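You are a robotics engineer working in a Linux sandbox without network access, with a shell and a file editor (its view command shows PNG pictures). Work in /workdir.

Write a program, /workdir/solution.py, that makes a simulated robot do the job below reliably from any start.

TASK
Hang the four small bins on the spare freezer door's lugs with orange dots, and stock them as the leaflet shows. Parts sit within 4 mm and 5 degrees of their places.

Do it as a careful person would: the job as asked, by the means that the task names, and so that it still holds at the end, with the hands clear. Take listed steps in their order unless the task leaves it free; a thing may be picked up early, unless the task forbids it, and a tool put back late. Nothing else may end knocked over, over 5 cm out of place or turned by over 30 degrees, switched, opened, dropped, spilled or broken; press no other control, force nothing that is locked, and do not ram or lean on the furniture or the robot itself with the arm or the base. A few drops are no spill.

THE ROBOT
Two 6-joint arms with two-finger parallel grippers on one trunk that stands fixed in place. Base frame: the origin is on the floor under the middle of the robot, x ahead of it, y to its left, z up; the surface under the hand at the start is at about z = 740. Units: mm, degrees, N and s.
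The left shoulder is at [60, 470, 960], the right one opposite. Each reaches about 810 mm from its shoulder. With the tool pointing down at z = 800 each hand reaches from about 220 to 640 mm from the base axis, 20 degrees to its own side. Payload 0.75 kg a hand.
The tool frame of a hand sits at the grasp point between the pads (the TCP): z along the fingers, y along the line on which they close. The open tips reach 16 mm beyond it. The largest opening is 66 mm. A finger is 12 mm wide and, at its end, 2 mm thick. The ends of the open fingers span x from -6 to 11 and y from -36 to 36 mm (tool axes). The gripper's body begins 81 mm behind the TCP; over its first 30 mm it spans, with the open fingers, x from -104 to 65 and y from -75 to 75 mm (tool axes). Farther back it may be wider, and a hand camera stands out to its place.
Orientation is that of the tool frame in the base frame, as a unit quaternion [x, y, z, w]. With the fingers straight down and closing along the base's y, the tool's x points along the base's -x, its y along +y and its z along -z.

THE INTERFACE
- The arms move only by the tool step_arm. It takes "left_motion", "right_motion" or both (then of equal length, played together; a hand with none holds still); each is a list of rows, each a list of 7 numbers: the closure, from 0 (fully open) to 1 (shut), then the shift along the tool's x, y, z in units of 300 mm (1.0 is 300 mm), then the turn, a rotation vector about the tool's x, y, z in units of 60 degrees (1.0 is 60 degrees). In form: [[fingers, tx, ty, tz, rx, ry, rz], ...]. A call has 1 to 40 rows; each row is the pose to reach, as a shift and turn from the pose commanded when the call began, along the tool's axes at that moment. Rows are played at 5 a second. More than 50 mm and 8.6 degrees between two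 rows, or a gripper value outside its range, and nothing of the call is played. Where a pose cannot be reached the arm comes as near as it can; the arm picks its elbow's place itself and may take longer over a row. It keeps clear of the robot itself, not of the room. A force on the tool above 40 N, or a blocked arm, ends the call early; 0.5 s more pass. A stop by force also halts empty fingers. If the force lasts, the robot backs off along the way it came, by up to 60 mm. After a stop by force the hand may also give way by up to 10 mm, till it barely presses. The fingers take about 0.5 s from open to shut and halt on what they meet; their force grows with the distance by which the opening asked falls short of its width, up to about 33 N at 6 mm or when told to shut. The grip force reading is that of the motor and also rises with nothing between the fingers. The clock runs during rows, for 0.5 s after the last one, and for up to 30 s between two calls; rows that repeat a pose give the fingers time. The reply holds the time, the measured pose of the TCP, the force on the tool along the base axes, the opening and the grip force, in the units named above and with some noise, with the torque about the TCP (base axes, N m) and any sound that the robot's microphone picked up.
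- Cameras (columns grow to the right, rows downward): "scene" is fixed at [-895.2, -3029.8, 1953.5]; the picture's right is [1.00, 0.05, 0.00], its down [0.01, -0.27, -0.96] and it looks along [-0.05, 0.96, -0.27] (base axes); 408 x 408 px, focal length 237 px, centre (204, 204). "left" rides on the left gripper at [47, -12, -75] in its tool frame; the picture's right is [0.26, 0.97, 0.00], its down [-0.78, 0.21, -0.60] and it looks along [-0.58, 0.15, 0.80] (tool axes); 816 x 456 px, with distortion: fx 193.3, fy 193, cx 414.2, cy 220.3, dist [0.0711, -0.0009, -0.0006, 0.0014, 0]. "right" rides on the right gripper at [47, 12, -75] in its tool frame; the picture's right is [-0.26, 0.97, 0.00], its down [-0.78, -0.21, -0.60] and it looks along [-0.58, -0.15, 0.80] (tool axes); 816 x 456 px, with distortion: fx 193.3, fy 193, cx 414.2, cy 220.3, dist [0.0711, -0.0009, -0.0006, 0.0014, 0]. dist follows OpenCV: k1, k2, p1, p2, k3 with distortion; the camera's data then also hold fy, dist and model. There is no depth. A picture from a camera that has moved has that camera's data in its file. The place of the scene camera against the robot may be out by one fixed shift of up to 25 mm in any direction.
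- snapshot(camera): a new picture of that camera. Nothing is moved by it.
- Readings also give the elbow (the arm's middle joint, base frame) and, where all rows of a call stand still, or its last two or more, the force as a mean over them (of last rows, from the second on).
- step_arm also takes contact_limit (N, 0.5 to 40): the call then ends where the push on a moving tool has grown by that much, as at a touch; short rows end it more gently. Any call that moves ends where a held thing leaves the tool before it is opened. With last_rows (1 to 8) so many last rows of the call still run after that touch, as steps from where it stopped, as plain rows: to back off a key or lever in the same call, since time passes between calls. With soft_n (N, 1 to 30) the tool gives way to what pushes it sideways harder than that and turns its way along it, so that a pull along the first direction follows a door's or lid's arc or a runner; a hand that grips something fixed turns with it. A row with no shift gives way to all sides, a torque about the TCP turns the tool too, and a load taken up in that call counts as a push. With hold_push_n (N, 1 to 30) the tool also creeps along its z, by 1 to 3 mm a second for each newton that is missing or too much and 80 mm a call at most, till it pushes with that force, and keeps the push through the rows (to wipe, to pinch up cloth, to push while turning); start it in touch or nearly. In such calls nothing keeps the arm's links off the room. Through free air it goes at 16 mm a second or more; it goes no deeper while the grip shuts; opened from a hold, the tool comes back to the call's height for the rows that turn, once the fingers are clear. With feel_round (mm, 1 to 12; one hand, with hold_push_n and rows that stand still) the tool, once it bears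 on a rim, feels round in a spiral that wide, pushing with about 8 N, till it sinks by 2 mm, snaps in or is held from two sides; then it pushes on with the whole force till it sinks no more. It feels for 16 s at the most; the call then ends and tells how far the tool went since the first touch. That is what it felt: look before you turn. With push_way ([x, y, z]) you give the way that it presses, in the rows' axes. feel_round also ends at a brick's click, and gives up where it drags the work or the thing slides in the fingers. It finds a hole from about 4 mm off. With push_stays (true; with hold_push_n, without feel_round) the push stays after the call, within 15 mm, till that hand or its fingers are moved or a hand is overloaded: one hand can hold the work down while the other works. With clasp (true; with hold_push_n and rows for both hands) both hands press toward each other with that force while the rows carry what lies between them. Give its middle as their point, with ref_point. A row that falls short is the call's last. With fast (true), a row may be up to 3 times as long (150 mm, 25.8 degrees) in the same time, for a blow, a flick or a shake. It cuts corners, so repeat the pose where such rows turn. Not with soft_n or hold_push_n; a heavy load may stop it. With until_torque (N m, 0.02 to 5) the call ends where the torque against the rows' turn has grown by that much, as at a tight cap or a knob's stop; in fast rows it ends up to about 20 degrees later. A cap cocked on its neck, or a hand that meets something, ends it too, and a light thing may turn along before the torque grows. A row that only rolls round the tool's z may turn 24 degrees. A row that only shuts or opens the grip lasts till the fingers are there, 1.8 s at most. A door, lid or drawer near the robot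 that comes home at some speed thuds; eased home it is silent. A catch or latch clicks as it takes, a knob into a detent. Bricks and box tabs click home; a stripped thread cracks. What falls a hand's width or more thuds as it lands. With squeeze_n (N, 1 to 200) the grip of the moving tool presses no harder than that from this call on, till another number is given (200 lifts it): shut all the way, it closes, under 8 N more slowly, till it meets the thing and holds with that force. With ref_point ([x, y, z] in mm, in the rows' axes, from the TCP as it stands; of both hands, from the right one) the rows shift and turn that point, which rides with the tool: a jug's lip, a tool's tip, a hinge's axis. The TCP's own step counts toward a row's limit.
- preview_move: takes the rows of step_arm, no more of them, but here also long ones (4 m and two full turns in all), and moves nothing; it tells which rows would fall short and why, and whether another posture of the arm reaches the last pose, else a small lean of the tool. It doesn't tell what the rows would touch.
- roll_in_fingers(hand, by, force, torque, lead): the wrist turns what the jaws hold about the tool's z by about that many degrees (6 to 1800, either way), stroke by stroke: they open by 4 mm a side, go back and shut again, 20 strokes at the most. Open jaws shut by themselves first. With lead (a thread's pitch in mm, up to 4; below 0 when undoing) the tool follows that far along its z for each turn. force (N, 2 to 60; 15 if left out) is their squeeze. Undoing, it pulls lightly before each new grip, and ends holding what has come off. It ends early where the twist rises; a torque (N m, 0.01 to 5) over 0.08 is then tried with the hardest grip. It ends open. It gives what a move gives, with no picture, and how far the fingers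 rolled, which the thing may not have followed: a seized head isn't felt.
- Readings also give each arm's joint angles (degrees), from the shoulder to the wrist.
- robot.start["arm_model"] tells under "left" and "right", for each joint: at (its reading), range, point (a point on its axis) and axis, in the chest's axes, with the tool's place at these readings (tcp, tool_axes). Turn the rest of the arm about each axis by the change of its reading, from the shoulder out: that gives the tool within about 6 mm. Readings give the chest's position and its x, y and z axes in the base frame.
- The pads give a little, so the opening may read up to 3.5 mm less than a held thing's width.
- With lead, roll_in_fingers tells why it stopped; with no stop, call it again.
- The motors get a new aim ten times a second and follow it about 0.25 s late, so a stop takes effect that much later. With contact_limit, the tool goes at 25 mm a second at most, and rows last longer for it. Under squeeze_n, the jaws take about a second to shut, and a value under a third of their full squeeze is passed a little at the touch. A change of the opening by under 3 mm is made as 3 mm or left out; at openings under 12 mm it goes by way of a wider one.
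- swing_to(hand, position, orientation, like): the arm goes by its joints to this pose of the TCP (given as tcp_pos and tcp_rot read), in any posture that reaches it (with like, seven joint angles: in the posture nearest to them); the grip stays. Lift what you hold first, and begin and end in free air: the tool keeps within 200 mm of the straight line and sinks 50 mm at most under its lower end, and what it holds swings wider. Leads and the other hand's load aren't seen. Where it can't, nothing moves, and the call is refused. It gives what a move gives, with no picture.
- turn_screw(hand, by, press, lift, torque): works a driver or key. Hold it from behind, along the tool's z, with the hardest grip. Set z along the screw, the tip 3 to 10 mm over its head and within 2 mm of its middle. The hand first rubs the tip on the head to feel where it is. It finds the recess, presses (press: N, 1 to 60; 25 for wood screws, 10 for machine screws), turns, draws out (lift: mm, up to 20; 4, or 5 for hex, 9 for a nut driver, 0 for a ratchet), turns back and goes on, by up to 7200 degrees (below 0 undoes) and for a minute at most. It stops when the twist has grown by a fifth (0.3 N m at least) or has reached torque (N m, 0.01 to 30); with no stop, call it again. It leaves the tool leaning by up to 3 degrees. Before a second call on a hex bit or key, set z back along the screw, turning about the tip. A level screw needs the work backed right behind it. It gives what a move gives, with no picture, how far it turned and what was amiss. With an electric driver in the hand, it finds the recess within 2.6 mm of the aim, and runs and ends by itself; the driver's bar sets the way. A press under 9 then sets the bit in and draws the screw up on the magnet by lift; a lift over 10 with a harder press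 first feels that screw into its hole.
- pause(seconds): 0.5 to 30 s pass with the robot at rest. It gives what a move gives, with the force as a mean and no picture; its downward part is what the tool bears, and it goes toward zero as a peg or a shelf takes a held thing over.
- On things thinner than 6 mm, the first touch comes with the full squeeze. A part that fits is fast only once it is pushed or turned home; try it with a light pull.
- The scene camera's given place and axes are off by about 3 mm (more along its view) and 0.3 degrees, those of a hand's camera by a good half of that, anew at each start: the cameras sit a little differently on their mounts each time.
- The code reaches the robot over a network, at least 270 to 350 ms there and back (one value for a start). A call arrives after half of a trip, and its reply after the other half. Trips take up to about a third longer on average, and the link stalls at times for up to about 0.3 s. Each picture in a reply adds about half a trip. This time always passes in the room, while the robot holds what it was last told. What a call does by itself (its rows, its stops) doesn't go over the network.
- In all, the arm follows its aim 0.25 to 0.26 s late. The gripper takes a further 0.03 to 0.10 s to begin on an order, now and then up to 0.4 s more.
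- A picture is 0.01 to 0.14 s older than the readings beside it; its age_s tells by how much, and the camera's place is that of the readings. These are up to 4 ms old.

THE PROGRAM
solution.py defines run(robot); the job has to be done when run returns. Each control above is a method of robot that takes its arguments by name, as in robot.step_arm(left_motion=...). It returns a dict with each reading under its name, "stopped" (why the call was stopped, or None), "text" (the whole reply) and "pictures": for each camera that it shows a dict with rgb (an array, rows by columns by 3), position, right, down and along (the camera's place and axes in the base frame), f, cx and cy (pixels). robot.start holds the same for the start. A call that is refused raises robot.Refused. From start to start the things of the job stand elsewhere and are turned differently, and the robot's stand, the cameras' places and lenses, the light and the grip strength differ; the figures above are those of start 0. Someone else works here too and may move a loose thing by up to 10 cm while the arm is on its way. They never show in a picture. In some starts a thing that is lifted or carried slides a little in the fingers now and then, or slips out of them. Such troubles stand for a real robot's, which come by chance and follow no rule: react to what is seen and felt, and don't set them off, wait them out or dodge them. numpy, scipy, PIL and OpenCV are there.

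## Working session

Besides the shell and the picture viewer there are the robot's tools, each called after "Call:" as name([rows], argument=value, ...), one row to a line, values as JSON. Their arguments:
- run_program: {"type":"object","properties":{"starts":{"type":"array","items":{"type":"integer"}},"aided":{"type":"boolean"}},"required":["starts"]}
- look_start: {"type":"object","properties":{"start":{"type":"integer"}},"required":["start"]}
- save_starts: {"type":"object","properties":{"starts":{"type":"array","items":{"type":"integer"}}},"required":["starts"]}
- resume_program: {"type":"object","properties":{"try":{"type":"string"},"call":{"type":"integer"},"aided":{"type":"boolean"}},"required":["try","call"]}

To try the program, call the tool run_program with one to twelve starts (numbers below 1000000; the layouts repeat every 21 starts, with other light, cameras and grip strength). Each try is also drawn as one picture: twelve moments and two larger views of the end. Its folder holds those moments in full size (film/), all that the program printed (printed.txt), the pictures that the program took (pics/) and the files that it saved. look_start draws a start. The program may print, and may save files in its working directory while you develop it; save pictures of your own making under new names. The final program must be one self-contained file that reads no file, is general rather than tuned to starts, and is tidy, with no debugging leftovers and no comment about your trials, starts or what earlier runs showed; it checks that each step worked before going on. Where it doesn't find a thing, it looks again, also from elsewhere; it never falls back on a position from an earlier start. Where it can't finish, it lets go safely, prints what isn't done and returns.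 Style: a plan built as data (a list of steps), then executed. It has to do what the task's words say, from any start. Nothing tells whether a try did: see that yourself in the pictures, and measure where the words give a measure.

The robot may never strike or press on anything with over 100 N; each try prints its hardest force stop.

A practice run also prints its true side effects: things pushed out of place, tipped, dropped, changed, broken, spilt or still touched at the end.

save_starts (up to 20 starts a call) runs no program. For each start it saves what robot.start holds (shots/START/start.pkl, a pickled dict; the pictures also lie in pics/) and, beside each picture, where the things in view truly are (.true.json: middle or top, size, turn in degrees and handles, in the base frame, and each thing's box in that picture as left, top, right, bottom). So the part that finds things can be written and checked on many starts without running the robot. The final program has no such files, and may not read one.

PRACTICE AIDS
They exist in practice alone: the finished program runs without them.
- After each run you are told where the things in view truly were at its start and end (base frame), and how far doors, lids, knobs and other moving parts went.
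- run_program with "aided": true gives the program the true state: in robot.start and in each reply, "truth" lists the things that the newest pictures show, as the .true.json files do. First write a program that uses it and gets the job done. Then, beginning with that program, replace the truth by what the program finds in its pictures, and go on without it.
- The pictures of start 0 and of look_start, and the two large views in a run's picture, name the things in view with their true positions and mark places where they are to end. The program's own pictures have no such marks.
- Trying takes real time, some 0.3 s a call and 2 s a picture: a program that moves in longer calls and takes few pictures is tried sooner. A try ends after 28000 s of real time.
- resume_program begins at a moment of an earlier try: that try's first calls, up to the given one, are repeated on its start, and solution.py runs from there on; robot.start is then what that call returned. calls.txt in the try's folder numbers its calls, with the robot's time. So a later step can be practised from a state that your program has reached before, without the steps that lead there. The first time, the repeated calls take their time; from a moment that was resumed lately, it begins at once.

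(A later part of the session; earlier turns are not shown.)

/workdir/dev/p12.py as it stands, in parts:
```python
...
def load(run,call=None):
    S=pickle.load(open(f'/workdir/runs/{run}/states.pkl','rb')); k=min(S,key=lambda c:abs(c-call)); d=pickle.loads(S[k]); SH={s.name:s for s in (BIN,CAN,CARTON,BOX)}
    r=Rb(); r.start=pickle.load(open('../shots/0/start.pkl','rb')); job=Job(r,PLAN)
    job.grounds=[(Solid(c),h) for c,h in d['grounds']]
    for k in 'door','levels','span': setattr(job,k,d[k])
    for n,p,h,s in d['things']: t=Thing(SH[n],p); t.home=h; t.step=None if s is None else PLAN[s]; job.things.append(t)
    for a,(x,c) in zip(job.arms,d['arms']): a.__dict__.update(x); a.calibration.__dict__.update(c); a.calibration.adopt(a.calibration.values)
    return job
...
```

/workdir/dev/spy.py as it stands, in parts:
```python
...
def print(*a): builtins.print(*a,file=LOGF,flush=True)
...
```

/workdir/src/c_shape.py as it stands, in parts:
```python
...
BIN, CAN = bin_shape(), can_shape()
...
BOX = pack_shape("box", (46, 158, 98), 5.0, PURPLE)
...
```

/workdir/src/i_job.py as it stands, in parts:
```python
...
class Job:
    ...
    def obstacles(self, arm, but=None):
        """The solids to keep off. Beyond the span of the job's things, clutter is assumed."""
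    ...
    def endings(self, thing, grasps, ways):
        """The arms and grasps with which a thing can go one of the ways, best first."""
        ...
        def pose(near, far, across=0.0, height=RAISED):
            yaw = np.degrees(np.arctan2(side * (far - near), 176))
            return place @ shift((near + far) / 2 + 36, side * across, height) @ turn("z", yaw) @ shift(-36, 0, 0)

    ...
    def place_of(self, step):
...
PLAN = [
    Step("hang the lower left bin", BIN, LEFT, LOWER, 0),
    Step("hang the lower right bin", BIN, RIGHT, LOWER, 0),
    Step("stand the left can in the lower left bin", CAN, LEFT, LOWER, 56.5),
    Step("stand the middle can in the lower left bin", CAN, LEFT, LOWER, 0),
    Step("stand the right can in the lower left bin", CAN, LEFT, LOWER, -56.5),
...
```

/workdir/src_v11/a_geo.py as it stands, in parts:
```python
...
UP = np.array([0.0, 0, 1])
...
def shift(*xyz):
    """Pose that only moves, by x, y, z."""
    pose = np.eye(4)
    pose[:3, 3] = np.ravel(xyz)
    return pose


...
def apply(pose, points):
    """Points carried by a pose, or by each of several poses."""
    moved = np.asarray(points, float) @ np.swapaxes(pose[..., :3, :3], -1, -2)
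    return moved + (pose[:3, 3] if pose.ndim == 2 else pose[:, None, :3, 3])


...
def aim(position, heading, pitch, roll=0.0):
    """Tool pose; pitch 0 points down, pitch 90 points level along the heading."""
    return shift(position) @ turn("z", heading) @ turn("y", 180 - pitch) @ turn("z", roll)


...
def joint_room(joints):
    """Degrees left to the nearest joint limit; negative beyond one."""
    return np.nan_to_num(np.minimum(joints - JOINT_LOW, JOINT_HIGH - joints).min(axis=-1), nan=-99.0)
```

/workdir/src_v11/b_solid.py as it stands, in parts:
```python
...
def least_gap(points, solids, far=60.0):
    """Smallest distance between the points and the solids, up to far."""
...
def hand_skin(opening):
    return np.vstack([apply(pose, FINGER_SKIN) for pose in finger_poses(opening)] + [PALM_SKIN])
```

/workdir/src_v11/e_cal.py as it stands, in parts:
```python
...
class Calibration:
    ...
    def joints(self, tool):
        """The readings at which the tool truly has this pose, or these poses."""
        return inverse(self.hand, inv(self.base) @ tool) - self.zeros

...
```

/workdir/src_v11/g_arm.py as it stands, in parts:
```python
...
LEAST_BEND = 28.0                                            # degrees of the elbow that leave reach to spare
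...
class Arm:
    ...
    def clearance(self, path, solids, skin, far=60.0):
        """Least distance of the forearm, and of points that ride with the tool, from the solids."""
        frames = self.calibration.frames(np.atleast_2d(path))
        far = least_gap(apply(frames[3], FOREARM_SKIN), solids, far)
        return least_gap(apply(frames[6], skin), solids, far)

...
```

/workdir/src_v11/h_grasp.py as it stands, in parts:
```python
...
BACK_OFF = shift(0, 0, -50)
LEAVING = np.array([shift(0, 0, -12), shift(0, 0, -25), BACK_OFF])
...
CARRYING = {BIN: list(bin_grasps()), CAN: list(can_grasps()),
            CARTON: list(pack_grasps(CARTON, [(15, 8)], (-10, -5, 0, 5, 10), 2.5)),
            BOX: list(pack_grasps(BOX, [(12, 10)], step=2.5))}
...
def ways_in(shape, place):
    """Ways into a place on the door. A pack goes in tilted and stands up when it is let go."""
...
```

```bash
cd /workdir; cat dev/lg.sh; N=60 dev/lg.sh 046_start2 'the box'; echo; N=90 dev/lg.sh 046_start10 'upper right'; grep -h "^To \|Giving\|Not done\|STOP" runs/046_start*/log.txt | cut -c1-150
```

```text
#!/bin/bash
# brief log: lg.sh run [from-pattern]
for d in /workdir/runs/$1*; do echo "== $(basename $d)"; awk -v p="${2:-.}" '$0~p{f=1} f' $d/log.txt | grep -v -E '^ [0-9]+ (pick|carry|hang|set_down) .* d[0-2]\.[0-9]$|settle|route|TEXT|-nb|^# hang the lower|open true' | sed 's/ c0\.[0-9]*//; s/ dyaw/ dy/; s/  */ /g' | cut -c1-${W:-150} | awk '!(s[$0]++)' | head -${N:-45}; done
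== 046_start2
# stand the box in the upper left bin t1400 call586
 move left v1.2 from[499. -35.] hd2 tcp[ -3. -1. 101.] z[ 0.2 -0.5 -0.9] x[ 0.1 0.9 -0.5]
 589 pick true[499. -35. 793.] yaw2 tilt0/0 err[-1.3 3.1 1.9] dy-0.1 tilt0.0 e0.86 n87 op66.0 d3.9
 down true[ 622. 221. 1029.] yaw0 tilt18/10 err[-4.5 1.5 1.1] dy0.2 tilt13.6 j3 50
 WATCH 616 box [ 627. 222. 1028.] -90.0 12 10
 WATCH 618 box [ 642. 222. 1025.] -90.0 0 14
 618 check true[ 642. 222. 1025.] yaw0 tilt0/0 err[-0.8 0.2 0.3] dy0.5 tilt0.4 e0.76 n117 op65.3 d13.6
To stand the box in the upper left bin: no fingertip reaches the box.
Giving up: could not stand the box in the upper left bin.
Not done: stand the box in the upper left bin.
end t 1485.3 door [626. 114. 740.] [[0, 4], [1, 5]] [np.float64(1.0), np.float64(2.1), np.float64(1.5), np.float64(2.1), np.float64(1.5), np.float64(1

== 046_start10
# hang the upper right bin t1629 call641
To hang the upper right bin: no arm can bring a bin to its place.
 find 7 views 10 things 4s
Giving up: could not hang the upper right bin.
Not done: hang the upper right bin; stand the box in the upper left bin.
end t 1783.3 door [626. 168. 740.] [[0, 4], [1, 5]] [np.float64(0.6), np.float64(2.0), np.float64(1.7), np.float64(2.0), np.float64(2.3), np.float64(3
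To stand the left can in the lower left bin: the can is not where it should be.
   STOP step_arm stopped in row 12 (left hand): the held thing left the tool; the commanded pose is now the measured one
To hang the upper left bin: the left arm was stopped: stopped in row 12 (left hand): the held thing left the tool; the commanded pose is now the measu
To hang the upper right bin: no arm can bring a bin to its place.
To hang the upper right bin: no arm can bring a bin to its place.
To hang the upper right bin: no arm can bring a bin to its place.
To hang the upper right bin: no arm can bring a bin to its place.
Giving up: could not hang the upper right bin.
Not done: hang the upper right bin; stand the box in the upper left bin.
   STOP step_arm stopped in row 6 (left hand): the held thing left the tool; the commanded pose is now the measured one
To hang the lower left bin: the left arm was stopped: stopped in row 6 (left hand): the held thing left the tool; the commanded pose is now the measur
To stand the right carton in the lower right bin: the left arm cannot go straight to its goal.
   STOP step_arm stopped in row 6 (left hand): the held thing left the tool; the commanded pose is now the measured one
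To stand the right can in the lower left bin: the left arm was stopped: stopped in row 6 (left hand): the held thing left the tool; the commanded pose
To stand the right carton in the lower right bin: no fingertip reaches the carton.
To stand the right carton in the lower right bin: no fingertip reaches the carton.
To hang the upper right bin: the bin sits badly in the fingers.
   STOP step_arm stopped in row 7 (left hand): the held thing left the tool; the commanded pose is now the measured one
To stand the middle can in the lower left bin: the left arm was stopped: stopped in row 7 (left hand): the held thing left the tool; the commanded pos
To stand the box in the upper left bin: no fingertip reaches the box.
To stand the box in the upper left bin: no fingertip reaches the box.
To stand the box in the upper left bin: no fingertip reaches the box.
To stand the box in the upper left bin: no fingertip reaches the box.
Giving up: could not stand the box in the upper left bin.
Not done: stand the box in the upper left bin.
To stand the right can in the lower left bin: the can is not where it should be.
To stand the right carton in the lower right bin: no fingertip reaches the carton.
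To stand the right carton in the lower right bin: no fingertip reaches the carton.
To stand the right carton in the lower right bin: no fingertip reaches the carton.
To stand the right carton in the lower right bin: no fingertip reaches the carton.
To stand the right carton in the lower right bin: no fingertip reaches the carton.
To stand the right carton in the lower right bin: no fingertip reaches the carton.
To stand the right carton in the lower right bin: no fingertip reaches the carton.
To stand the right carton in the lower right bin: no fingertip reaches the carton.
```

```bash
cd /workdir; awk '/# stand the box/{f=1} f' runs/046_start2/log.txt | cut -c1-170 | head -30; cat dev/p12.py; cd dev; export PYTHONPATH=$PYTHONPATH:../src; python3 mv.py 046_start2 589 $(awk '/# stand the box/{f=1} f' ../runs/046_start2/log.txt | grep -E "^ [0-9]+ (carry|set_down|check)" | awk '{print $1}')
```

```text
# stand the box in the upper left bin t1400 call586
  move left v1.2 from[499. -35.] hd2 tcp[ -3.  -1. 101.] z[ 0.2 -0.5 -0.9] x[ 0.1  0.9 -0.5]
 589 pick true[499. -35. 793.] yaw2 tilt0/0 err[-1.3  3.1  1.9] dyaw-0.1 tilt0.0 e0.86 c0.84 n87 op66.0 d3.9
   settle 1 tries miss 1.6 [ 0.9 -1.   2.3] bias [ 0.  -0.2  0.4  0.1 -0.2  0. ]
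 592 pick true[499. -35. 793.] yaw2 tilt0/0 err[-0.8  1.5  1.4] dyaw0.4 tilt0.3 e0.93 c0.81 n81 op66.0 d1.8
 596 pick true[501. -36. 822.] yaw2 tilt1/3 err[-1.5  0.2 -0. ] dyaw0.0 tilt0.8 e0.92 c0.80 n73 op45.5 d1.7
 599 carry true[ 565.  222. 1098.] yaw0 tilt22/11 err[-1.4  1.2  0.3] dyaw-0.2 tilt21.3 e0.93 c0.82 n72 op45.5 d0.8
   settle 2 tries miss 1.5 [-2.9  0.3  3. ] bias [-0.1  0.2 -0.1  0.1  0.3 -0.2]
 606 set_down true[ 617.  221. 1035.] yaw0 tilt15/9 err[-0.7  1.1  0.5] dyaw0.1 tilt14.9 e0.89 c0.85 n72 op45.5 d0.7
   settle 4 tries miss 0.8 [ 0.4 -0.3 -0.4] bias [-0.1  0.2  0.2  0.1 -0.4 -0.2]
    down true[ 622.  221. 1029.] yaw0 tilt18/10 err[-4.5  1.5  1.1] dyaw0.2 tilt13.6 j3 50
   WATCH 616 box [ 627.  222. 1028.] -90.0 12 10
    open true[ 627.  222. 1028.] yaw0 tilt12/7 err[-9.8  0.6  1.8] dyaw0.1 tilt13.4 j3 50
   WATCH 618 box [ 642.  222. 1025.] -90.0 0 14
 618 check true[ 642.  222. 1025.] yaw0 tilt0/0 err[-0.8  0.2  0.3] dyaw0.5 tilt0.4 e0.76 c0.89 n117 op65.3 d13.6
To stand the box in the upper left bin: no fingertip reaches the box.
To stand the box in the upper left bin: no fingertip reaches the box.
To stand the box in the upper left bin: no fingertip reaches the box.
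To stand the box in the upper left bin: no fingertip reaches the box.
Giving up: could not stand the box in the upper left bin.
Not done: stand the box in the upper left bin.
end t 1485.3 door [626. 114. 740.] [[0, 4], [1, 5]] [np.float64(1.0), np.float64(2.1), np.float64(1.5), np.float64(2.1), np.float64(1.5), np.float64(1.2), np.float64(2.5)
# trade-off for packs with the calibrations of a run
from p1 import *
import i_job
def load(run,call=None):
    S=pickle.load(open(f'/workdir/runs/{run}/states.pkl','rb')); k=min(S,key=lambda c:abs(c-call)); d=pickle.loads(S[k]); SH={s.name:s for s in (BIN,CAN,CARTON,BOX)}
    r=Rb(); r.start=pickle.load(open('../shots/0/start.pkl','rb')); job=Job(r,PLAN)
    job.grounds=[(Solid(c),h) for c,h in d['grounds']]
    for k in 'door','levels','span': setattr(job,k,d[k])
    for n,p,h,s in d['things']: t=Thing(SH[n],p); t.home=h; t.step=None if s is None else PLAN[s]; job.things.append(t)
    for a,(x,c) in zip(job.arms,d['arms']): a.__dict__.update(x); a.calibration.__dict__.update(c); a.calibration.adopt(a.calibration.values)
    return job
if __name__=='__main__':
  for run,call in (('037_start0',210),('037_start6',224),('037_start17',235)):
    job=load(run,call); print(run,[ (a.calibration.base@shift(SHOULDER[a.hand]))[:3,3]-job.door[:3,3]+[626,116,740] for a in job.arms])
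    for si,arm in (5,0),(6,0),(6,1):
        step=PLAN[si]; arm=job.arms[arm]; ways=ways_in(step.shape,job.place_of(step)); sol=job.obstacles(arm); out=[]
        for w in ways:
            t=round(tilt_of(w.poses[-1]))
            if t not in (13,15,17,19): continue
            best=(-99,)
            for g in CARRYING[CARTON]:
                tools=np.array(w.poses[::-1])@g.lifted; tools=np.concatenate([tools,tools[:1]@LEAVING]); j=arm.calibration.joints(tools)
                if joint_room(j).min()<0: continue
                room=arm.clearance(j,sol,hand_skin(g.going),20)
                if room>5: best=max(best,(j[:,2].min(),room,g.lifted[1,3],np.degrees(np.arcsin(g.lifted[1,2]))))
            out.append(f't{t}: '+' '.join(f'{x:.0f}' for x in best))
        print(' ',si,arm.hand,' | '.join(out))
```

View /workdir/pics/m.png

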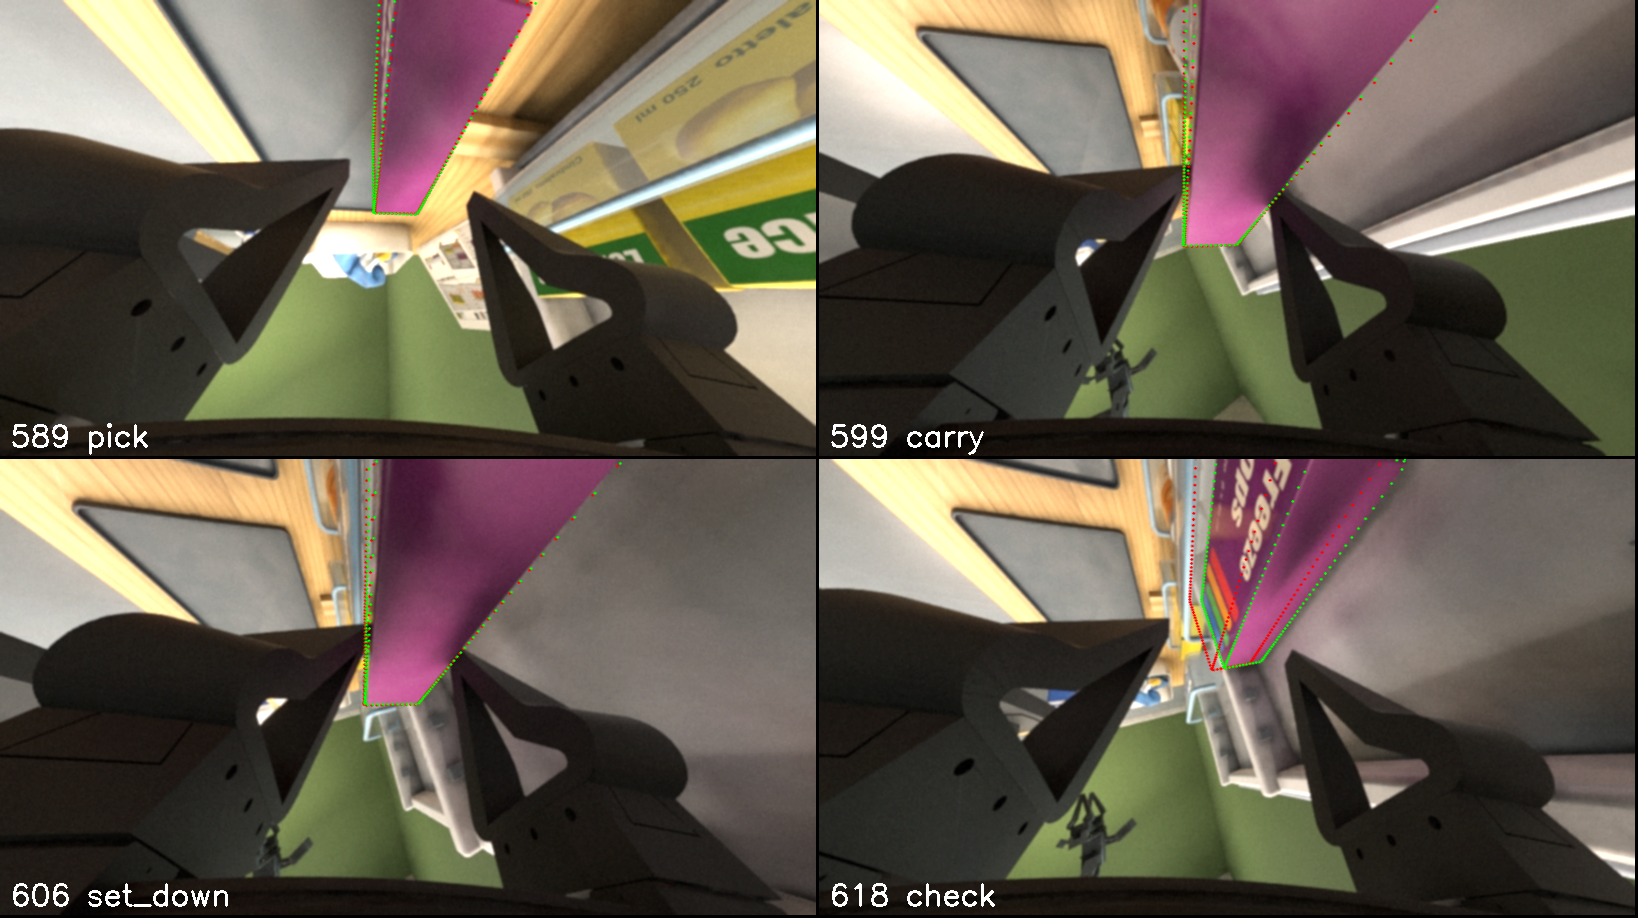

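```bash
cd /workdir/dev; export PYTHONPATH=$PYTHONPATH:../src; sed -n '604,620p' ../runs/046_start2/calls.txt | cut -c1-220; cat q3.py; for d in ../runs/044_start* ../runs/046_start*; do echo $d; awk '/# stand the box/{f=1} f' $d/log.txt | grep -E "set_down|down true|open true|check|shove|draw|move" | cut -c1-140 | head -9; done
```

```text
604 1448.8 s step_arm
605 1451.9 s step_arm
606 1452.2 s snapshot
607 1454.5 s step_arm
608 1456.4 s step_arm
609 1458.2 s step_arm
610 1460.0 s step_arm
611 1461.9 s step_arm
612 1464.7 s step_arm
613 1466.7 s step_arm
614 1467.1 s snapshot
615 1469.7 s step_arm
616 1470.0 s snapshot
617 1473.8 s step_arm
618 1474.2 s snapshot
619 1480.6 s step_arm
620 1482.1 s step_arm
import glob,re,numpy as np
num=r'(-?[0-9.]+)'
pat=re.compile(r'true\[ *'+num+' +'+num+' +'+num+r' *\] yaw(-?\d+) tilt(\d+)/(-?\d+) err\[ *'+num+' +'+num+' +'+num+r' *\] dyaw'+num+' tilt'+num)
rows=[]
for f in sorted(glob.glob('/workdir/runs/0[3-9][0-9]_start*/log.txt')):
    L=open(f).read().split('\n'); step=''
    for i,l in enumerate(L):
        if l.startswith('#'): step=l
        if l.strip().startswith('move'): mv=l
        if l.strip().startswith('down true'):
            d=pat.search(l); nx=[m for m in L[i+1:i+8] if re.search(r'\d+ (check|let_go) true',m)]; op=[m for m in L[i+1:i+4] if 'open true' in m]
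            if not d or not nx or not pat.search(nx[0]): continue
            a=list(map(float,d.groups())); b=list(map(float,pat.search(nx[0]).groups())); o=list(map(float,pat.search(op[0]).groups())) if op and pat.search(op[0]) else [0]*11
            kind='box' if a[2]>1000 else 'carton' if a[2]>870 else 'can'
            if kind=='can': continue
            half,h=(23,49) if kind=='box' else (21,46); t=np.radians(a[4])
            edge=a[0]-half*np.cos(t)+h*np.sin(t); zb=a[2]-h*np.cos(t)-half*np.sin(t)
            rows.append((kind,f.split('/')[-2],a[4],a[10],edge+half,zb,o[0],o[4],b[0],b[0]-edge-half,b[1]-a[1],a[1],b[3],re.search(r' z(\[.*?\])',mv).group(1)))
for r in sorted(rows): print('%s %-11s tilt%2.0f est%4.1f nominal%.1f zb%.1f open%.0f/%.0f end%.0f skid%5.1f dy%2.0f y%.0f yaw%.0f %s'%r)
../runs/044_start11
  move left v1.2 from[499. -35.] hd2 tcp[ -3.  -1. 101.] z[ 0.2 -0.5 -0.9] x[ 0.1  0.9 -0.5]
 589 set_down true[ 617.  225. 1037.] yaw-1 tilt16/9 err[-0.8 -1.7  1.1] dyaw0.4 tilt15.8 e0.92 c0.80 n70 op45.8 d1.0
 597 set_down true[ 618.  223. 1036.] yaw0 tilt15/10 err[-1.  -1.   0.6] dyaw0.0 tilt14.6 e0.89 c0.82 n71 op45.4 d0.6
    down true[ 618.  223. 1028.] yaw0 tilt14/8 err[-1.3 -1.4  0.7] dyaw0.1 tilt13.2 j3 46
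    open true[ 624.  223. 1026.] yaw0 tilt8/5 err[-6.5 -1.1  3. ] dyaw0.2 tilt13.4 j3 46
 606 check true[ 631.  223. 1025.] yaw0 tilt2/2 err[-2.1  0.8  1. ] dyaw0.1 tilt1.6 e0.96 c0.88 n69 op64.6 d2.3
../runs/044_start12
  move right v11.0 from[483. -73.] hd-3 tcp[-0.  6. 87.] z[ 0.   0.2 -1. ] x[-0.  -1.  -0.2]
 515 check true[404. -46. 793.] yaw-20 tilt0/0 err[ 0.7 -0.1  0.8] dyaw0.1 tilt0.0 e0.92 c0.88 n80 op65.0 d1.0
  move left v3.1 from[405. -46.] hd-20 tcp[ -3.  -4. 101.] z[ 0.2 -0.3 -0.9] x[ 0.1  1.  -0.3]
 534 set_down true[ 617.  223. 1040.] yaw0 tilt16/9 err[-0.3 -1.   0.2] dyaw-0.2 tilt15.5 e0.86 c0.87 n75 op45.8 d0.8
    down true[ 617.  223. 1028.] yaw0 tilt14/8 err[ 0.4 -0.7 -0.3] dyaw-0.0 tilt13.2 j3 46
    open true[ 623.  223. 1026.] yaw0 tilt8/5 err[-4.8 -0.1  1.7] dyaw0.0 tilt13.5 j3 46
 546 check true[ 630.  223. 1025.] yaw0 tilt2/2 err[0.  0.6 0.8] dyaw-0.1 tilt2.0 e0.83 c0.90 n102 op64.7 d2.7
  shove left v7.2 cost2.0 z [ 0.6  0.  -0.8] x [0.8 0.  0.6] stroke [-3.5 -1.4  0. ]
   draw [-3.3 -0.3 -0. ] press14 calls4 made [-3.   0.1 -0.3]
../runs/044_start13
../runs/044_start14
  move left v1.3 from[497. -48.] hd2 tcp[ -3.  -1. 101.] z[ 0.2 -0.5 -0.9] x[ 0.1  0.9 -0.5]
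 579 set_down true[ 616.  223. 1038.] yaw0 tilt17/9 err[-1.1 -1.2 -0.4] dyaw-0.2 tilt16.5 e0.92 c0.81 n68 op44.5 d1.0
    down true[ 615.  224. 1031.] yaw0 tilt15/10 err[-0.6 -1.8 -0.1] dyaw-0.2 tilt14.1 j3 48
    open true[ 623.  225. 1025.] yaw3 tilt2/1 err[-8.8 -3.4  6. ] dyaw-3.1 tilt14.1 j3 48
 593 check true[ 623.  225. 1025.] yaw3 tilt2/1 err[-1.1  0.2 -0.3] dyaw-0.2 tilt1.5 e0.96 c0.84 n77 op65.5 d8.1
  shove left v3.8 cost1.4 z [ 0.4  0.  -0.9] x [0.9 0.  0.4] stroke [6.4 0.3 0. ]
 608 shove true[ 625.  225. 1025.] yaw2 tilt2/1 err[-0.5  0.7 -0.5] dyaw0.5 tilt1.9 e0.78 c0.85 n71 op0.0 d2.1
 610 shove true[ 626.  225. 1025.] yaw2 tilt2/1 err[-0.2  0.9 -0.3] dyaw0.1 tilt2.2 e0.84 c0.85 n73 op0.0 d1.4
 612 shove true[ 627.  225. 1025.] yaw1 tilt2/1 err[ 0.3  1.2 -0.1] dyaw0.4 tilt2.3 e0.83 c0.85 n73 op0.0 d1.6
../runs/044_start15
  move left v1.9 from[486. -40.] hd3 tcp[-2.  5. 98.] z[ 0.2 -0.4 -0.9] x[-0.1 -0.9  0.4]
 539 set_down true[ 616.  219. 1039.] yaw0 tilt15/12 err[-0.2  0.9 -0.6] dyaw-0.3 tilt15.3 e0.82 c0.72 n82 op45.5 d0.9
    down true[ 616.  222. 1029.] yaw0 tilt13/8 err[ 0.6  0.2 -0.2] dyaw0.0 tilt12.8 j3 53
    open true[ 631.  222. 1025.] yaw0 tilt2/2 err[-13.6  -0.3   7.4] dyaw0.0 tilt13.1 j3 52
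 547 check true[ 631.  222. 1025.] yaw0 tilt2/2 err[-0.4 -0.   0.6] dyaw0.1 tilt1.7 e0.95 c0.91 n84 op65.5 d3.0
  shove left v5.6 cost2.0 z [ 0.6  0.  -0.8] x [0.8 0.  0.6] stroke [-4.3 -0.5  0. ]
   draw [-3.2 -0.4  0. ] press14 calls3 made [-5.4  0.7 -0. ]
 568 check true[ 626.  223. 1025.] yaw0 tilt2/1 err[ 0.2 -0.1  0.2] dyaw0.9 tilt0.8 e0.81 c0.87 n76 op65.5 d2.3
../runs/044_start16
  move left v1.7 from[499. -35.] hd2 tcp[ -3.  -1. 101.] z[ 0.2 -0.5 -0.9] x[ 0.1  0.9 -0.5]
 616 set_down true[ 616.  224. 1039.] yaw0 tilt15/10 err[ 1.  -2.  -0.5] dyaw-0.3 tilt15.2 e0.87 c0.84 n70 op45.5 d0.8
    down true[ 615.  225. 1028.] yaw0 tilt12/9 err[ 0.8 -1.6 -0.6] dyaw-0.1 tilt12.6 j3 52
    open true[ 623.  225. 1025.] yaw1 tilt2/1 err[-6.2 -2.2  2.9] dyaw-1.0 tilt12.8 j3 53
 624 check true[ 623.  225. 1025.] yaw1 tilt2/1 err[-0.4  0.5  0.5] dyaw-0.3 tilt1.9 e0.93 c0.87 n73 op64.7 d6.0
  shove left v4.3 cost1.4 z [ 0.4  0.  -0.9] x [0.9 0.  0.4] stroke [5.8 0.1 0. ]
 636 shove true[ 623.  225. 1025.] yaw1 tilt2/1 err[ 0.1 -0.2 -0.3] dyaw-0.0 tilt2.0 e0.94 c0.84 n76 op0.0 d0.5
 638 shove true[ 627.  225. 1025.] yaw2 tilt2/1 err[ 0.2 -0.   0.2] dyaw0.3 tilt2.3 e0.91 c0.83 n73 op0.0 d4.2
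 640 shove true[ 627.  225. 1025.] yaw2 tilt2/1 err[ 0.6  0.2 -0.3] dyaw0.2 tilt2.4 e0.93 c0.84 n73 op0.0 d0.6
../runs/046_start10
../runs/046_start13
  move left v1.5 from[495. -37.] hd2 tcp[ -3.  -1. 101.] z[ 0.2 -0.5 -0.9] x[ 0.1  0.9 -0.5]
 614 set_down true[ 615.  221. 1037.] yaw0 tilt18/10 err[-0.6 -1.   0.2] dyaw0.1 tilt17.6 e0.87 c0.77 n68 op43.5 d2.6
 625 set_down true[ 617.  223. 1038.] yaw0 tilt20/11 err[-0.6 -0.1  0.1] dyaw-0.3 tilt20.2 e0.92 c0.77 n68 op43.5 d0.8
 637 set_down true[ 616.  222. 1038.] yaw0 tilt19/10 err[-0.2  0.5  0.5] dyaw0.2 tilt19.6 e0.92 c0.78 n69 op43.5 d0.6
    down true[ 616.  223. 1031.] yaw0 tilt18/10 err[0.6 0.3 0.1] dyaw0.1 tilt18.8 j3 42
    open true[ 622.  223. 1028.] yaw0 tilt12/7 err[-5.7  0.4  3.3] dyaw0.1 tilt18.8 j3 42
 646 check true[ 635.  223. 1025.] yaw0 tilt2/2 err[-1.4  1.3  1.3] dyaw-0.2 tilt1.8 e0.95 c0.90 n77 op64.4 d3.2
  shove left v2.9 cost2.0 z [ 0.6  0.  -0.8] x [0.8 0.  0.6] stroke [-8.6 -2.1  0. ]
   draw [-7.9 -0.7 -0. ] press14 calls3 made [-8.3  0.3 -2.3]
../runs/046_start18
  move left v1.3 from[495. -53.] hd3 tcp[ -3.  -1. 101.] z[ 0.2 -0.5 -0.9] x[ 0.1  0.9 -0.5]
 628 set_down true[ 617.  224. 1035.] yaw0 tilt16/10 err[-0.9 -1.2 -0.1] dyaw-0.4 tilt15.2 e0.89 c0.84 n72 op45.8 d1.0
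 639 set_down true[ 616.  223. 1037.] yaw0 tilt15/9 err[-0.4 -0.7  0.3] dyaw-0.2 tilt14.8 e0.91 c0.84 n72 op45.6 d0.5
    down true[ 617.  222. 1028.] yaw0 tilt14/8 err[-0.3 -0.7 -0.5] dyaw0.1 tilt13.4 j3 55
    open true[ 623.  222. 1026.] yaw0 tilt8/5 err[-5.6 -0.3  2. ] dyaw0.2 tilt13.6 j3 55
 648 check true[ 628.  222. 1025.] yaw0 tilt2/1 err[-1.6  1.7  0.5] dyaw-0.1 tilt1.6 e0.93 c0.86 n68 op64.7 d2.3
../runs/046_start19
  move left v1.9 from[483. -41.] hd3 tcp[-2.  5. 98.] z[ 0.2 -0.4 -0.9] x[-0.1 -0.9  0.4]
 508 set_down true[ 615.  220. 1042.] yaw0 tilt15/12 err[ 0.6  0.8 -0.9] dyaw-0.2 tilt15.3 e0.94 c0.77 n77 op46.0 d0.9
    down true[ 615.  222. 1029.] yaw0 tilt13/8 err[ 0.3  0.7 -1.4] dyaw0.2 tilt12.8 j3 51
    open true[ 624.  222. 1025.] yaw0 tilt2/1 err[-7.  -0.2  3.9] dyaw0.3 tilt13.3 j3 51
 520 check true[ 624.  222. 1025.] yaw0 tilt2/1 err[-0.2  0.3 -0.2] dyaw0.2 tilt1.6 e0.95 c0.88 n88 op65.0 d3.9
  shove left v4.1 cost1.4 z [ 0.4  0.  -0.9] x [0.9 0.  0.4] stroke [3.7 0.  0. ]
 533 shove true[ 625.  222. 1025.] yaw0 tilt2/1 err[-0.9  0.5 -0.5] dyaw0.5 tilt2.1 e0.82 c0.85 n73 op0.0 d0.5
 535 shove true[ 626.  222. 1025.] yaw1 tilt2/1 err[-0.1  0.5 -0.4] dyaw-0.2 tilt2.3 e0.83 c0.86 n73 op0.0 d1.8
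 537 shove true[ 628.  222. 1025.] yaw1 tilt2/1 err[-0.   0.4 -0.3] dyaw0.4 tilt2.5 e0.84 c0.86 n71 op0.0 d2.0
../runs/046_start2
  move left v1.2 from[499. -35.] hd2 tcp[ -3.  -1. 101.] z[ 0.2 -0.5 -0.9] x[ 0.1  0.9 -0.5]
 606 set_down true[ 617.  221. 1035.] yaw0 tilt15/9 err[-0.7  1.1  0.5] dyaw0.1 tilt14.9 e0.89 c0.85 n72 op45.5 d0.7
    down true[ 622.  221. 1029.] yaw0 tilt18/10 err[-4.5  1.5  1.1] dyaw0.2 tilt13.6 j3 50
    open true[ 627.  222. 1028.] yaw0 tilt12/7 err[-9.8  0.6  1.8] dyaw0.1 tilt13.4 j3 50
 618 check true[ 642.  222. 1025.] yaw0 tilt0/0 err[-0.8  0.2  0.3] dyaw0.5 tilt0.4 e0.76 c0.89 n117 op65.3 d13.6
../runs/046_start6
  move left v0.4 from[495. -45.] hd3 tcp[ -3.  -1. 101.] z[ 0.2 -0.5 -0.9] x[ 0.1  0.9 -0.5]
 523 set_down true[ 618.  221. 1036.] yaw0 tilt16/10 err[-2.6  0.9 -0.4] dyaw-0.3 tilt15.0 e0.86 c0.82 n74 op45.2 d0.6
    down true[ 618.  220. 1028.] yaw0 tilt15/8 err[-1.8  1.1 -0.4] dyaw-0.1 tilt13.2 j3 51
    open true[ 623.  220. 1027.] yaw0 tilt9/6 err[-7.3  2.5  0.8] dyaw-0.2 tilt13.1 j3 51
 531 check true[ 630.  221. 1025.] yaw0 tilt2/2 err[-1.   0.7 -0.2] dyaw0.0 tilt2.0 e0.92 c0.89 n88 op65.0 d2.0
```

```bash
cd /workdir/dev; export PYTHONPATH=$PYTHONPATH:../src; cat p1.py | head -40; cat > p13.py <<'EOF'
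from p12 import *
job=load('046_start2',586)
box=[t for t in job.things if t.shape is BOX][0]; step=PLAN[9]; place=job.place_of(step); box.step=step
for off in (8,11,14.5):
  box.pose=place@shift(off,0,0); way=np.array([-1.,0,0])
  for back in (12,6,0,-6):
    spot=-back*way-UP; away=7*UP
    out=[]
    for hd in (-30,-10,0,10,30):
      for pitch in (25,30,35,40,45):
        t=shift(apply(box.pose,BOX.size*UP)+spot)@aim((0,0,0),hd,pitch,180)@shift(2,0,-16)
        runs=np.array([t,shift(1.4*off*way)@t,shift(away)@t,shift(away)@t@BACK_OFF])
        arm=job.arms[0]; j=arm.calibration.joints(runs); sol=job.obstacles(arm,box)
        free=least_gap(apply(runs[-1],hand_skin(66)),job.obstacles(arm))
        lim=np.fmin(joint_room(j),j[:,2]-LEAST_BEND).min()
        if hd in(0,-30): out.append(f'h{hd}p{pitch}: lim{lim:.0f} room{arm.clearance(j,sol,hand_skin(0),20):.0f} free{free:.0f}')
    print(off,back,' | '.join(out))
EOF
python3 p13.py
```

```text
# offline check of the planner on true layouts
from d9 import *
from i_job import *
def tiny(m):
    g=m.grasp.pose; return f'{m.arm.hand[0]} v{m.value:.1f} from{m.pose[:2,3].round()} hd{heading_of(m.pose):.0f} tcp{g[:3,3].round()} z{g[:3,2].round(2)} x{g[:3,0].round(1)}'
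class Rb: Refused=KeyError
def layout(s):
    r=Rb(); r.start=pickle.load(open(f'../shots/{s}/start.pkl','rb')); job=Job(r,PLAN)
    job.door=shift(626,166 if s==10 else 116,740); job.levels=[[0,4],[1,5]]
    seen={}
    import json,glob
    for f in glob.glob(f'../shots/{s}/pics/*.true.json'):
        d=json.load(open(f)); d=d if isinstance(d,list) else d.get('things',d)
        for t in true_things(d): seen[tuple(t.raw['centre'])]=t
    job.things=list(seen.values())
    if len(job.things)<10:
        for t in scene(s)[1]:
            if min(norm(t.pose[:3,3]-u.pose[:3,3]) for u in job.things)>20: job.things.append(t)
    pass; ys=np.concatenate([apply(t.pose,t.shape.skin)[:,1] for t in job.things]); job.span=ys.min(),ys.max()
    job.note_grounds()
    for a in job.arms: a.joints=a.calibration.joints(PARKED[a.hand])
    return job
if __name__=='__main__':
  for s in map(int,sys.argv[1:]):
    job=layout(s); print('start',s,len(job.things))
    import os
    order=eval(os.environ.get('O','range(10)'))
    for step in [PLAN[i] for i in order]:
        place=job.place_of(step); ways=ways_in(step.shape,place)
        while True:
            t=time.time(); loose=[x for x in job.things if x.shape is step.shape and x.step is None]
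            if not loose: break
            try: m,ch=job.choose(loose,ways)
            except Trouble as e: print(e); break
            v,w=job.best_way(m.arm,job.obstacles(m.arm,m.thing),inv(m.grasp.pose),m.grasp.going,ch)
            print(step.shape.name,step.across,'' if ch is ways else 'RELAY',tiny(m),f'| room{v+w.cost:.1f} tilt{tilt_of(w.poses[-1]):.0f} hd{heading_of(w.poses[-1]):.0f}',m.arm.calibration.joints(w.poses[-1]@m.grasp.pose).round().astype(int),f'{time.time()-t:.1f}s')
            m.thing.pose=place if ch is ways else w.poses[-1]
            if ch is ways: m.thing.step=step; break
8 12 h-30p25: lim-99 room20 free-9 | h-30p30: lim-99 room20 free-2 | h-30p35: lim-4 room-11 free2 | h-30p40: lim-2 room-5 free2 | h-30p45: lim-0 room-1 free11 | h0p25: lim-99 room20 free2 | h0p30: lim-99 room20 free7 | h0p35: lim-99 room20 free14 | h0p40: lim7 room2 free27 | h0p45: lim20 room11 free39
8 6 h-30p25: lim-99 room20 free-5 | h-30p30: lim-99 room20 free1 | h-30p35: lim-4 room-9 free3 | h-30p40: lim-2 room-3 free8 | h-30p45: lim-1 room3 free15 | h0p25: lim-99 room20 free4 | h0p30: lim-99 room20 free8 | h0p35: lim-13 room-0 free20 | h0p40: lim11 room7 free33 | h0p45: lim22 room11 free41
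8 0 h-30p25: lim-99 room20 free-1 | h-30p30: lim-99 room20 free4 | h-30p35: lim-4 room-4 free6 | h-30p40: lim-3 room2 free14 | h-30p45: lim-1 room4 free19 | h0p25: lim-99 room20 free6 | h0p30: lim-99 room20 free13 | h0p35: lim-2 room3 free26 | h0p40: lim15 room10 free39 | h0p45: lim23 room16 free41
8 -6 h-30p25: lim-99 room20 free4 | h-30p30: lim-99 room20 free7 | h-30p35: lim-4 room-1 free9 | h-30p40: lim-3 room2 free20 | h-30p45: lim-1 room9 free21 | h0p25: lim-99 room20 free8 | h0p30: lim-99 room20 free19 | h0p35: lim3 room9 free32 | h0p40: lim18 room12 free44 | h0p45: lim24 room20 free41
11 12 h-30p25: lim-99 room20 free-10 | h-30p30: lim-99 room20 free-3 | h-30p35: lim-6 room-12 free2 | h-30p40: lim-2 room-8 free-0 | h-30p45: lim-0 room-1 free8 | h0p25: lim-99 room20 free2 | h0p30: lim-99 room20 free4 | h0p35: lim-99 room20 free11 | h0p40: lim5 room0 free24 | h0p45: lim18 room8 free36
11 6 h-30p25: lim-99 room20 free-6 | h-30p30: lim-99 room20 free-0 | h-30p35: lim-4 room-10 free3 | h-30p40: lim-2 room-3 free5 | h-30p45: lim-1 room2 free14 | h0p25: lim-99 room20 free4 | h0p30: lim-99 room20 free8 | h0p35: lim-99 room20 free17 | h0p40: lim9 room4 free30 | h0p45: lim21 room11 free41
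11 0 h-30p25: lim-99 room20 free-4 | h-30p30: lim-99 room20 free4 | h-30p35: lim-4 room-6 free6 | h-30p40: lim-3 room-1 free11 | h-30p45: lim-1 room3 free17 | h0p25: lim-99 room20 free5 | h0p30: lim-99 room20 free10 | h0p35: lim-6 room1 free23 | h0p40: lim13 room10 free36 | h0p45: lim23 room13 free41
11 -6 h-30p25: lim-99 room20 free2 | h-30p30: lim-99 room20 free4 | h-30p35: lim-4 room-4 free6 | h-30p40: lim-3 room2 free17 | h-30p45: lim-1 room7 free19 | h0p25: lim-99 room20 free8 | h0p30: lim-99 room20 free16 | h0p35: lim1 room6 free29 | h0p40: lim16 room10 free42 | h0p45: lim24 room19 free41
14.5 12 h-30p25: lim-99 room20 free-10 | h-30p30: lim-99 room20 free-6 | h-30p35: lim-99 room20 free-1 | h-30p40: lim-2 room-10 free-0 | h-30p45: lim-1 room-2 free5 | h0p25: lim-99 room20 free1 | h0p30: lim-99 room20 free4 | h0p35: lim-99 room20 free7 | h0p40: lim2 room-1 free20 | h0p45: lim16 room5 free33
14.5 6 h-30p25: lim-99 room20 free-10 | h-30p30: lim-99 room20 free-2 | h-30p35: lim-4 room-11 free2 | h-30p40: lim-2 room-6 free1 | h-30p45: lim-1 room-1 free11 | h0p25: lim-99 room20 free2 | h0p30: lim-99 room20 free6 | h0p35: lim-99 room20 free13 | h0p40: lim7 room2 free26 | h0p45: lim19 room11 free39
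14.5 0 h-30p25: lim-99 room20 free-5 | h-30p30: lim-99 room20 free1 | h-30p35: lim-4 room-9 free3 | h-30p40: lim-3 room-3 free7 | h-30p45: lim-1 room3 free15 | h0p25: lim-99 room20 free4 | h0p30: lim-99 room20 free8 | h0p35: lim-16 room-0 free19 | h0p40: lim11 room7 free32 | h0p45: lim22 room11 free41
14.5 -6 h-30p25: lim-99 room20 free-1 | h-30p30: lim-99 room20 free4 | h-30p35: lim-4 room-4 free6 | h-30p40: lim-3 room1 free13 | h-30p45: lim-1 room3 free19 | h0p25: lim-99 room20 free6 | h0p30: lim-99 room20 free12 | h0p35: lim-3 room3 free25 | h0p40: lim14 room10 free38 | h0p45: lim23 room15 free41
```

```bash
cd /workdir/dev; export PYTHONPATH=$PYTHONPATH:../src; cat > p14.py <<'EOF'
from p12 import *
job=load('046_start10',641)
step=PLAN[8]; place=job.place_of(step); ways=ways_in(BIN,place)
print(place[:3,3],[(t.shape.name,t.pose[:3,3].round(),t.step and t.step.words) for t in job.things])
b=[t for t in job.things if t.shape is BIN and not t.step][0]
print(len(job.endings(b,CARRYING,ways)))
for arm in job.arms:
  sol=job.obstacles(arm,b)
  for g in CARRYING[BIN]:
    tools=np.array(ways[0].poses[::-1])@g.lifted; tools=np.concatenate([tools,tools[:1]@LEAVING]); j=arm.calibration.joints(tools)
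    pitch=np.degrees(np.arccos(-g.pose[2,2]))
    if pitch>44: print(arm.hand,'side',np.sign(g.pose[1,3]),f'p{pitch:.1f}','dn' if g.pose[2,0]<0 else 'up',f'cost{g.cost:.1f}','jr',joint_room(j).min().round(),'bend',j[:,2].min().round(),'room',round(arm.clearance(j,sol,hand_skin(g.going),20),1) if not np.isnan(j).any() else None)
for v,arm,g,w in job.endings(b,CARRYING,ways): print(v,arm.hand,g.pose[:3,3],g.pose[:3,2])
EOF
python3 p14.py
```

```text
[ 627.5   60.9 1016. ] [('bin', array([629.,  59., 838.]), 'hang the lower right bin'), ('bin', array([628., 274., 791.]), 'hang the lower left bin'), ('can', array([629., 332., 796.]), 'stand the left can in the lower left bin'), ('can', array([626., 274., 794.]), 'stand the middle can in the lower left bin'), ('can', array([630., 218., 796.]), 'stand the right can in the lower left bin'), ('carton', array([629., 104., 842.]), 'stand the left carton in the lower right bin'), ('carton', array([630.,  20., 842.]), 'stand the right carton in the lower right bin'), ('bin', array([395., 503., 744.]), None), ('bin', array([628., 274., 971.]), 'hang the upper left bin'), ('box', array([499.,  17., 744.]), None)]
13
left side 1.0 p45.0 dn cost3.0 jr 16.0 bend 34.0 room -1.1
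left side 1.0 p45.0 up cost2.2 jr 19.0 bend 37.0 room 1.3
left side 1.0 p50.0 dn cost3.8 jr 26.0 bend 44.0 room 1.4
left side 1.0 p50.0 up cost4.8 jr 28.0 bend 46.0 room 1.3
left side 1.0 p52.5 dn cost4.1 jr 30.0 bend 48.0 room 1.3
left side 1.0 p52.5 up cost6.7 jr 32.0 bend 50.0 room 1.3
left side 1.0 p55.0 dn cost4.5 jr 34.0 bend 52.0 room 1.0
left side 1.0 p55.0 up cost9.6 jr 35.0 bend 53.0 room 1.2
left side 1.0 p57.5 dn cost5.0 jr 35.0 bend 55.0 room 1.3
left side 1.0 p57.5 up cost13.2 jr 36.0 bend 57.0 room 1.2
left side 1.0 p60.0 dn cost6.4 jr 35.0 bend 58.0 room 1.3
left side 1.0 p60.0 up cost18.5 jr 34.0 bend 59.0 room 1.2
left side 1.0 p65.0 dn cost13.0 jr 31.0 bend 63.0 room 1.2
left side 1.0 p65.0 up cost31.2 jr 31.0 bend 64.0 room 1.2
left side -1.0 p45.0 dn cost3.0 jr -99.0 bend nan room None
left side -1.0 p45.0 up cost2.2 jr -99.0 bend nan room None
left side -1.0 p50.0 dn cost3.8 jr -99.0 bend nan room None
left side -1.0 p50.0 up cost4.8 jr -99.0 bend nan room None
left side -1.0 p52.5 dn cost4.1 jr -99.0 bend nan room None
left side -1.0 p52.5 up cost6.7 jr -99.0 bend nan room None
left side -1.0 p55.0 dn cost4.5 jr -99.0 bend nan room None
left side -1.0 p55.0 up cost9.6 jr -99.0 bend nan room None
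left side -1.0 p57.5 dn cost5.0 jr -99.0 bend nan room None
left side -1.0 p57.5 up cost13.2 jr -99.0 bend nan room None
left side -1.0 p60.0 dn cost6.4 jr -99.0 bend nan room None
left side -1.0 p60.0 up cost18.5 jr -99.0 bend nan room None
left side -1.0 p65.0 dn cost13.0 jr -99.0 bend nan room None
left side -1.0 p65.0 up cost31.2 jr -99.0 bend nan room None
right side 1.0 p45.0 dn cost3.0 jr -99.0 bend nan room None
right side 1.0 p45.0 up cost2.2 jr -99.0 bend nan room None
right side 1.0 p50.0 dn cost3.8 jr -99.0 bend nan room None
right side 1.0 p50.0 up cost4.8 jr -99.0 bend nan room None
right side 1.0 p52.5 dn cost4.1 jr -99.0 bend nan room None
right side 1.0 p52.5 up cost6.7 jr -99.0 bend nan room None
right side 1.0 p55.0 dn cost4.5 jr -99.0 bend nan room None
right side 1.0 p55.0 up cost9.6 jr -99.0 bend nan room None
right side 1.0 p57.5 dn cost5.0 jr -99.0 bend nan room None
right side 1.0 p57.5 up cost13.2 jr -99.0 bend nan room None
right side 1.0 p60.0 dn cost6.4 jr -99.0 bend nan room None
right side 1.0 p60.0 up cost18.5 jr -99.0 bend nan room None
right side 1.0 p65.0 dn cost13.0 jr -99.0 bend nan room None
right side 1.0 p65.0 up cost31.2 jr -99.0 bend nan room None
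right side -1.0 p45.0 dn cost3.0 jr -99.0 bend nan room None
right side -1.0 p45.0 up cost2.2 jr -99.0 bend nan room None
right side -1.0 p50.0 dn cost3.8 jr -99.0 bend nan room None
right side -1.0 p50.0 up cost4.8 jr -99.0 bend nan room None
right side -1.0 p52.5 dn cost4.1 jr -99.0 bend nan room None
right side -1.0 p52.5 up cost6.7 jr -99.0 bend nan room None
right side -1.0 p55.0 dn cost4.5 jr -99.0 bend nan room None
right side -1.0 p55.0 up cost9.6 jr -99.0 bend nan room None
right side -1.0 p57.5 dn cost5.0 jr -99.0 bend nan room None
right side -1.0 p57.5 up cost13.2 jr -99.0 bend nan room None
right side -1.0 p60.0 dn cost6.4 jr -99.0 bend nan room None
right side -1.0 p60.0 up cost18.5 jr -99.0 bend nan room None
right side -1.0 p65.0 dn cost13.0 jr -99.0 bend nan room None
right side -1.0 p65.0 up cost31.2 jr -99.0 bend nan room None
-5.971262195406791 left [-16.7  86.8  61.2] [ 0.7  0.  -0.7]
-6.319340149662892 left [-11.   86.8  62. ] [ 0.8  0.  -0.6]
-6.942100417546129 left [-10.7  86.8  62.2] [ 0.8  0.  -0.6]
-7.650502748319164 left [-15.5  86.8  61.8] [ 0.8  0.  -0.6]
-7.820113537755932 left [-10.6  86.8  63.8] [ 0.8  0.  -0.5]
-8.10736600727256 left [-10.3  86.8  62.8] [ 0.8  0.  -0.6]
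-9.265214510977442 left [-10.9  86.8  64.8] [ 0.9  0.  -0.5]
-9.52114454797881 left [-14.9  86.8  62. ] [ 0.8  0.  -0.6]
-12.461294178081182 left [-14.3  86.8  62.5] [ 0.8  0.  -0.6]
-15.907341586722307 left [-11.3  86.8  66.8] [ 0.9  0.  -0.4]
-16.085561830871267 left [-14.3  86.8  63. ] [ 0.8  0.  -0.5]
-21.46196424514253 left [-14.4  86.8  63.8] [ 0.9  0.  -0.5]
-34.229766682937964 left [-14.3  86.8  65. ] [ 0.9  0.  -0.4]
```

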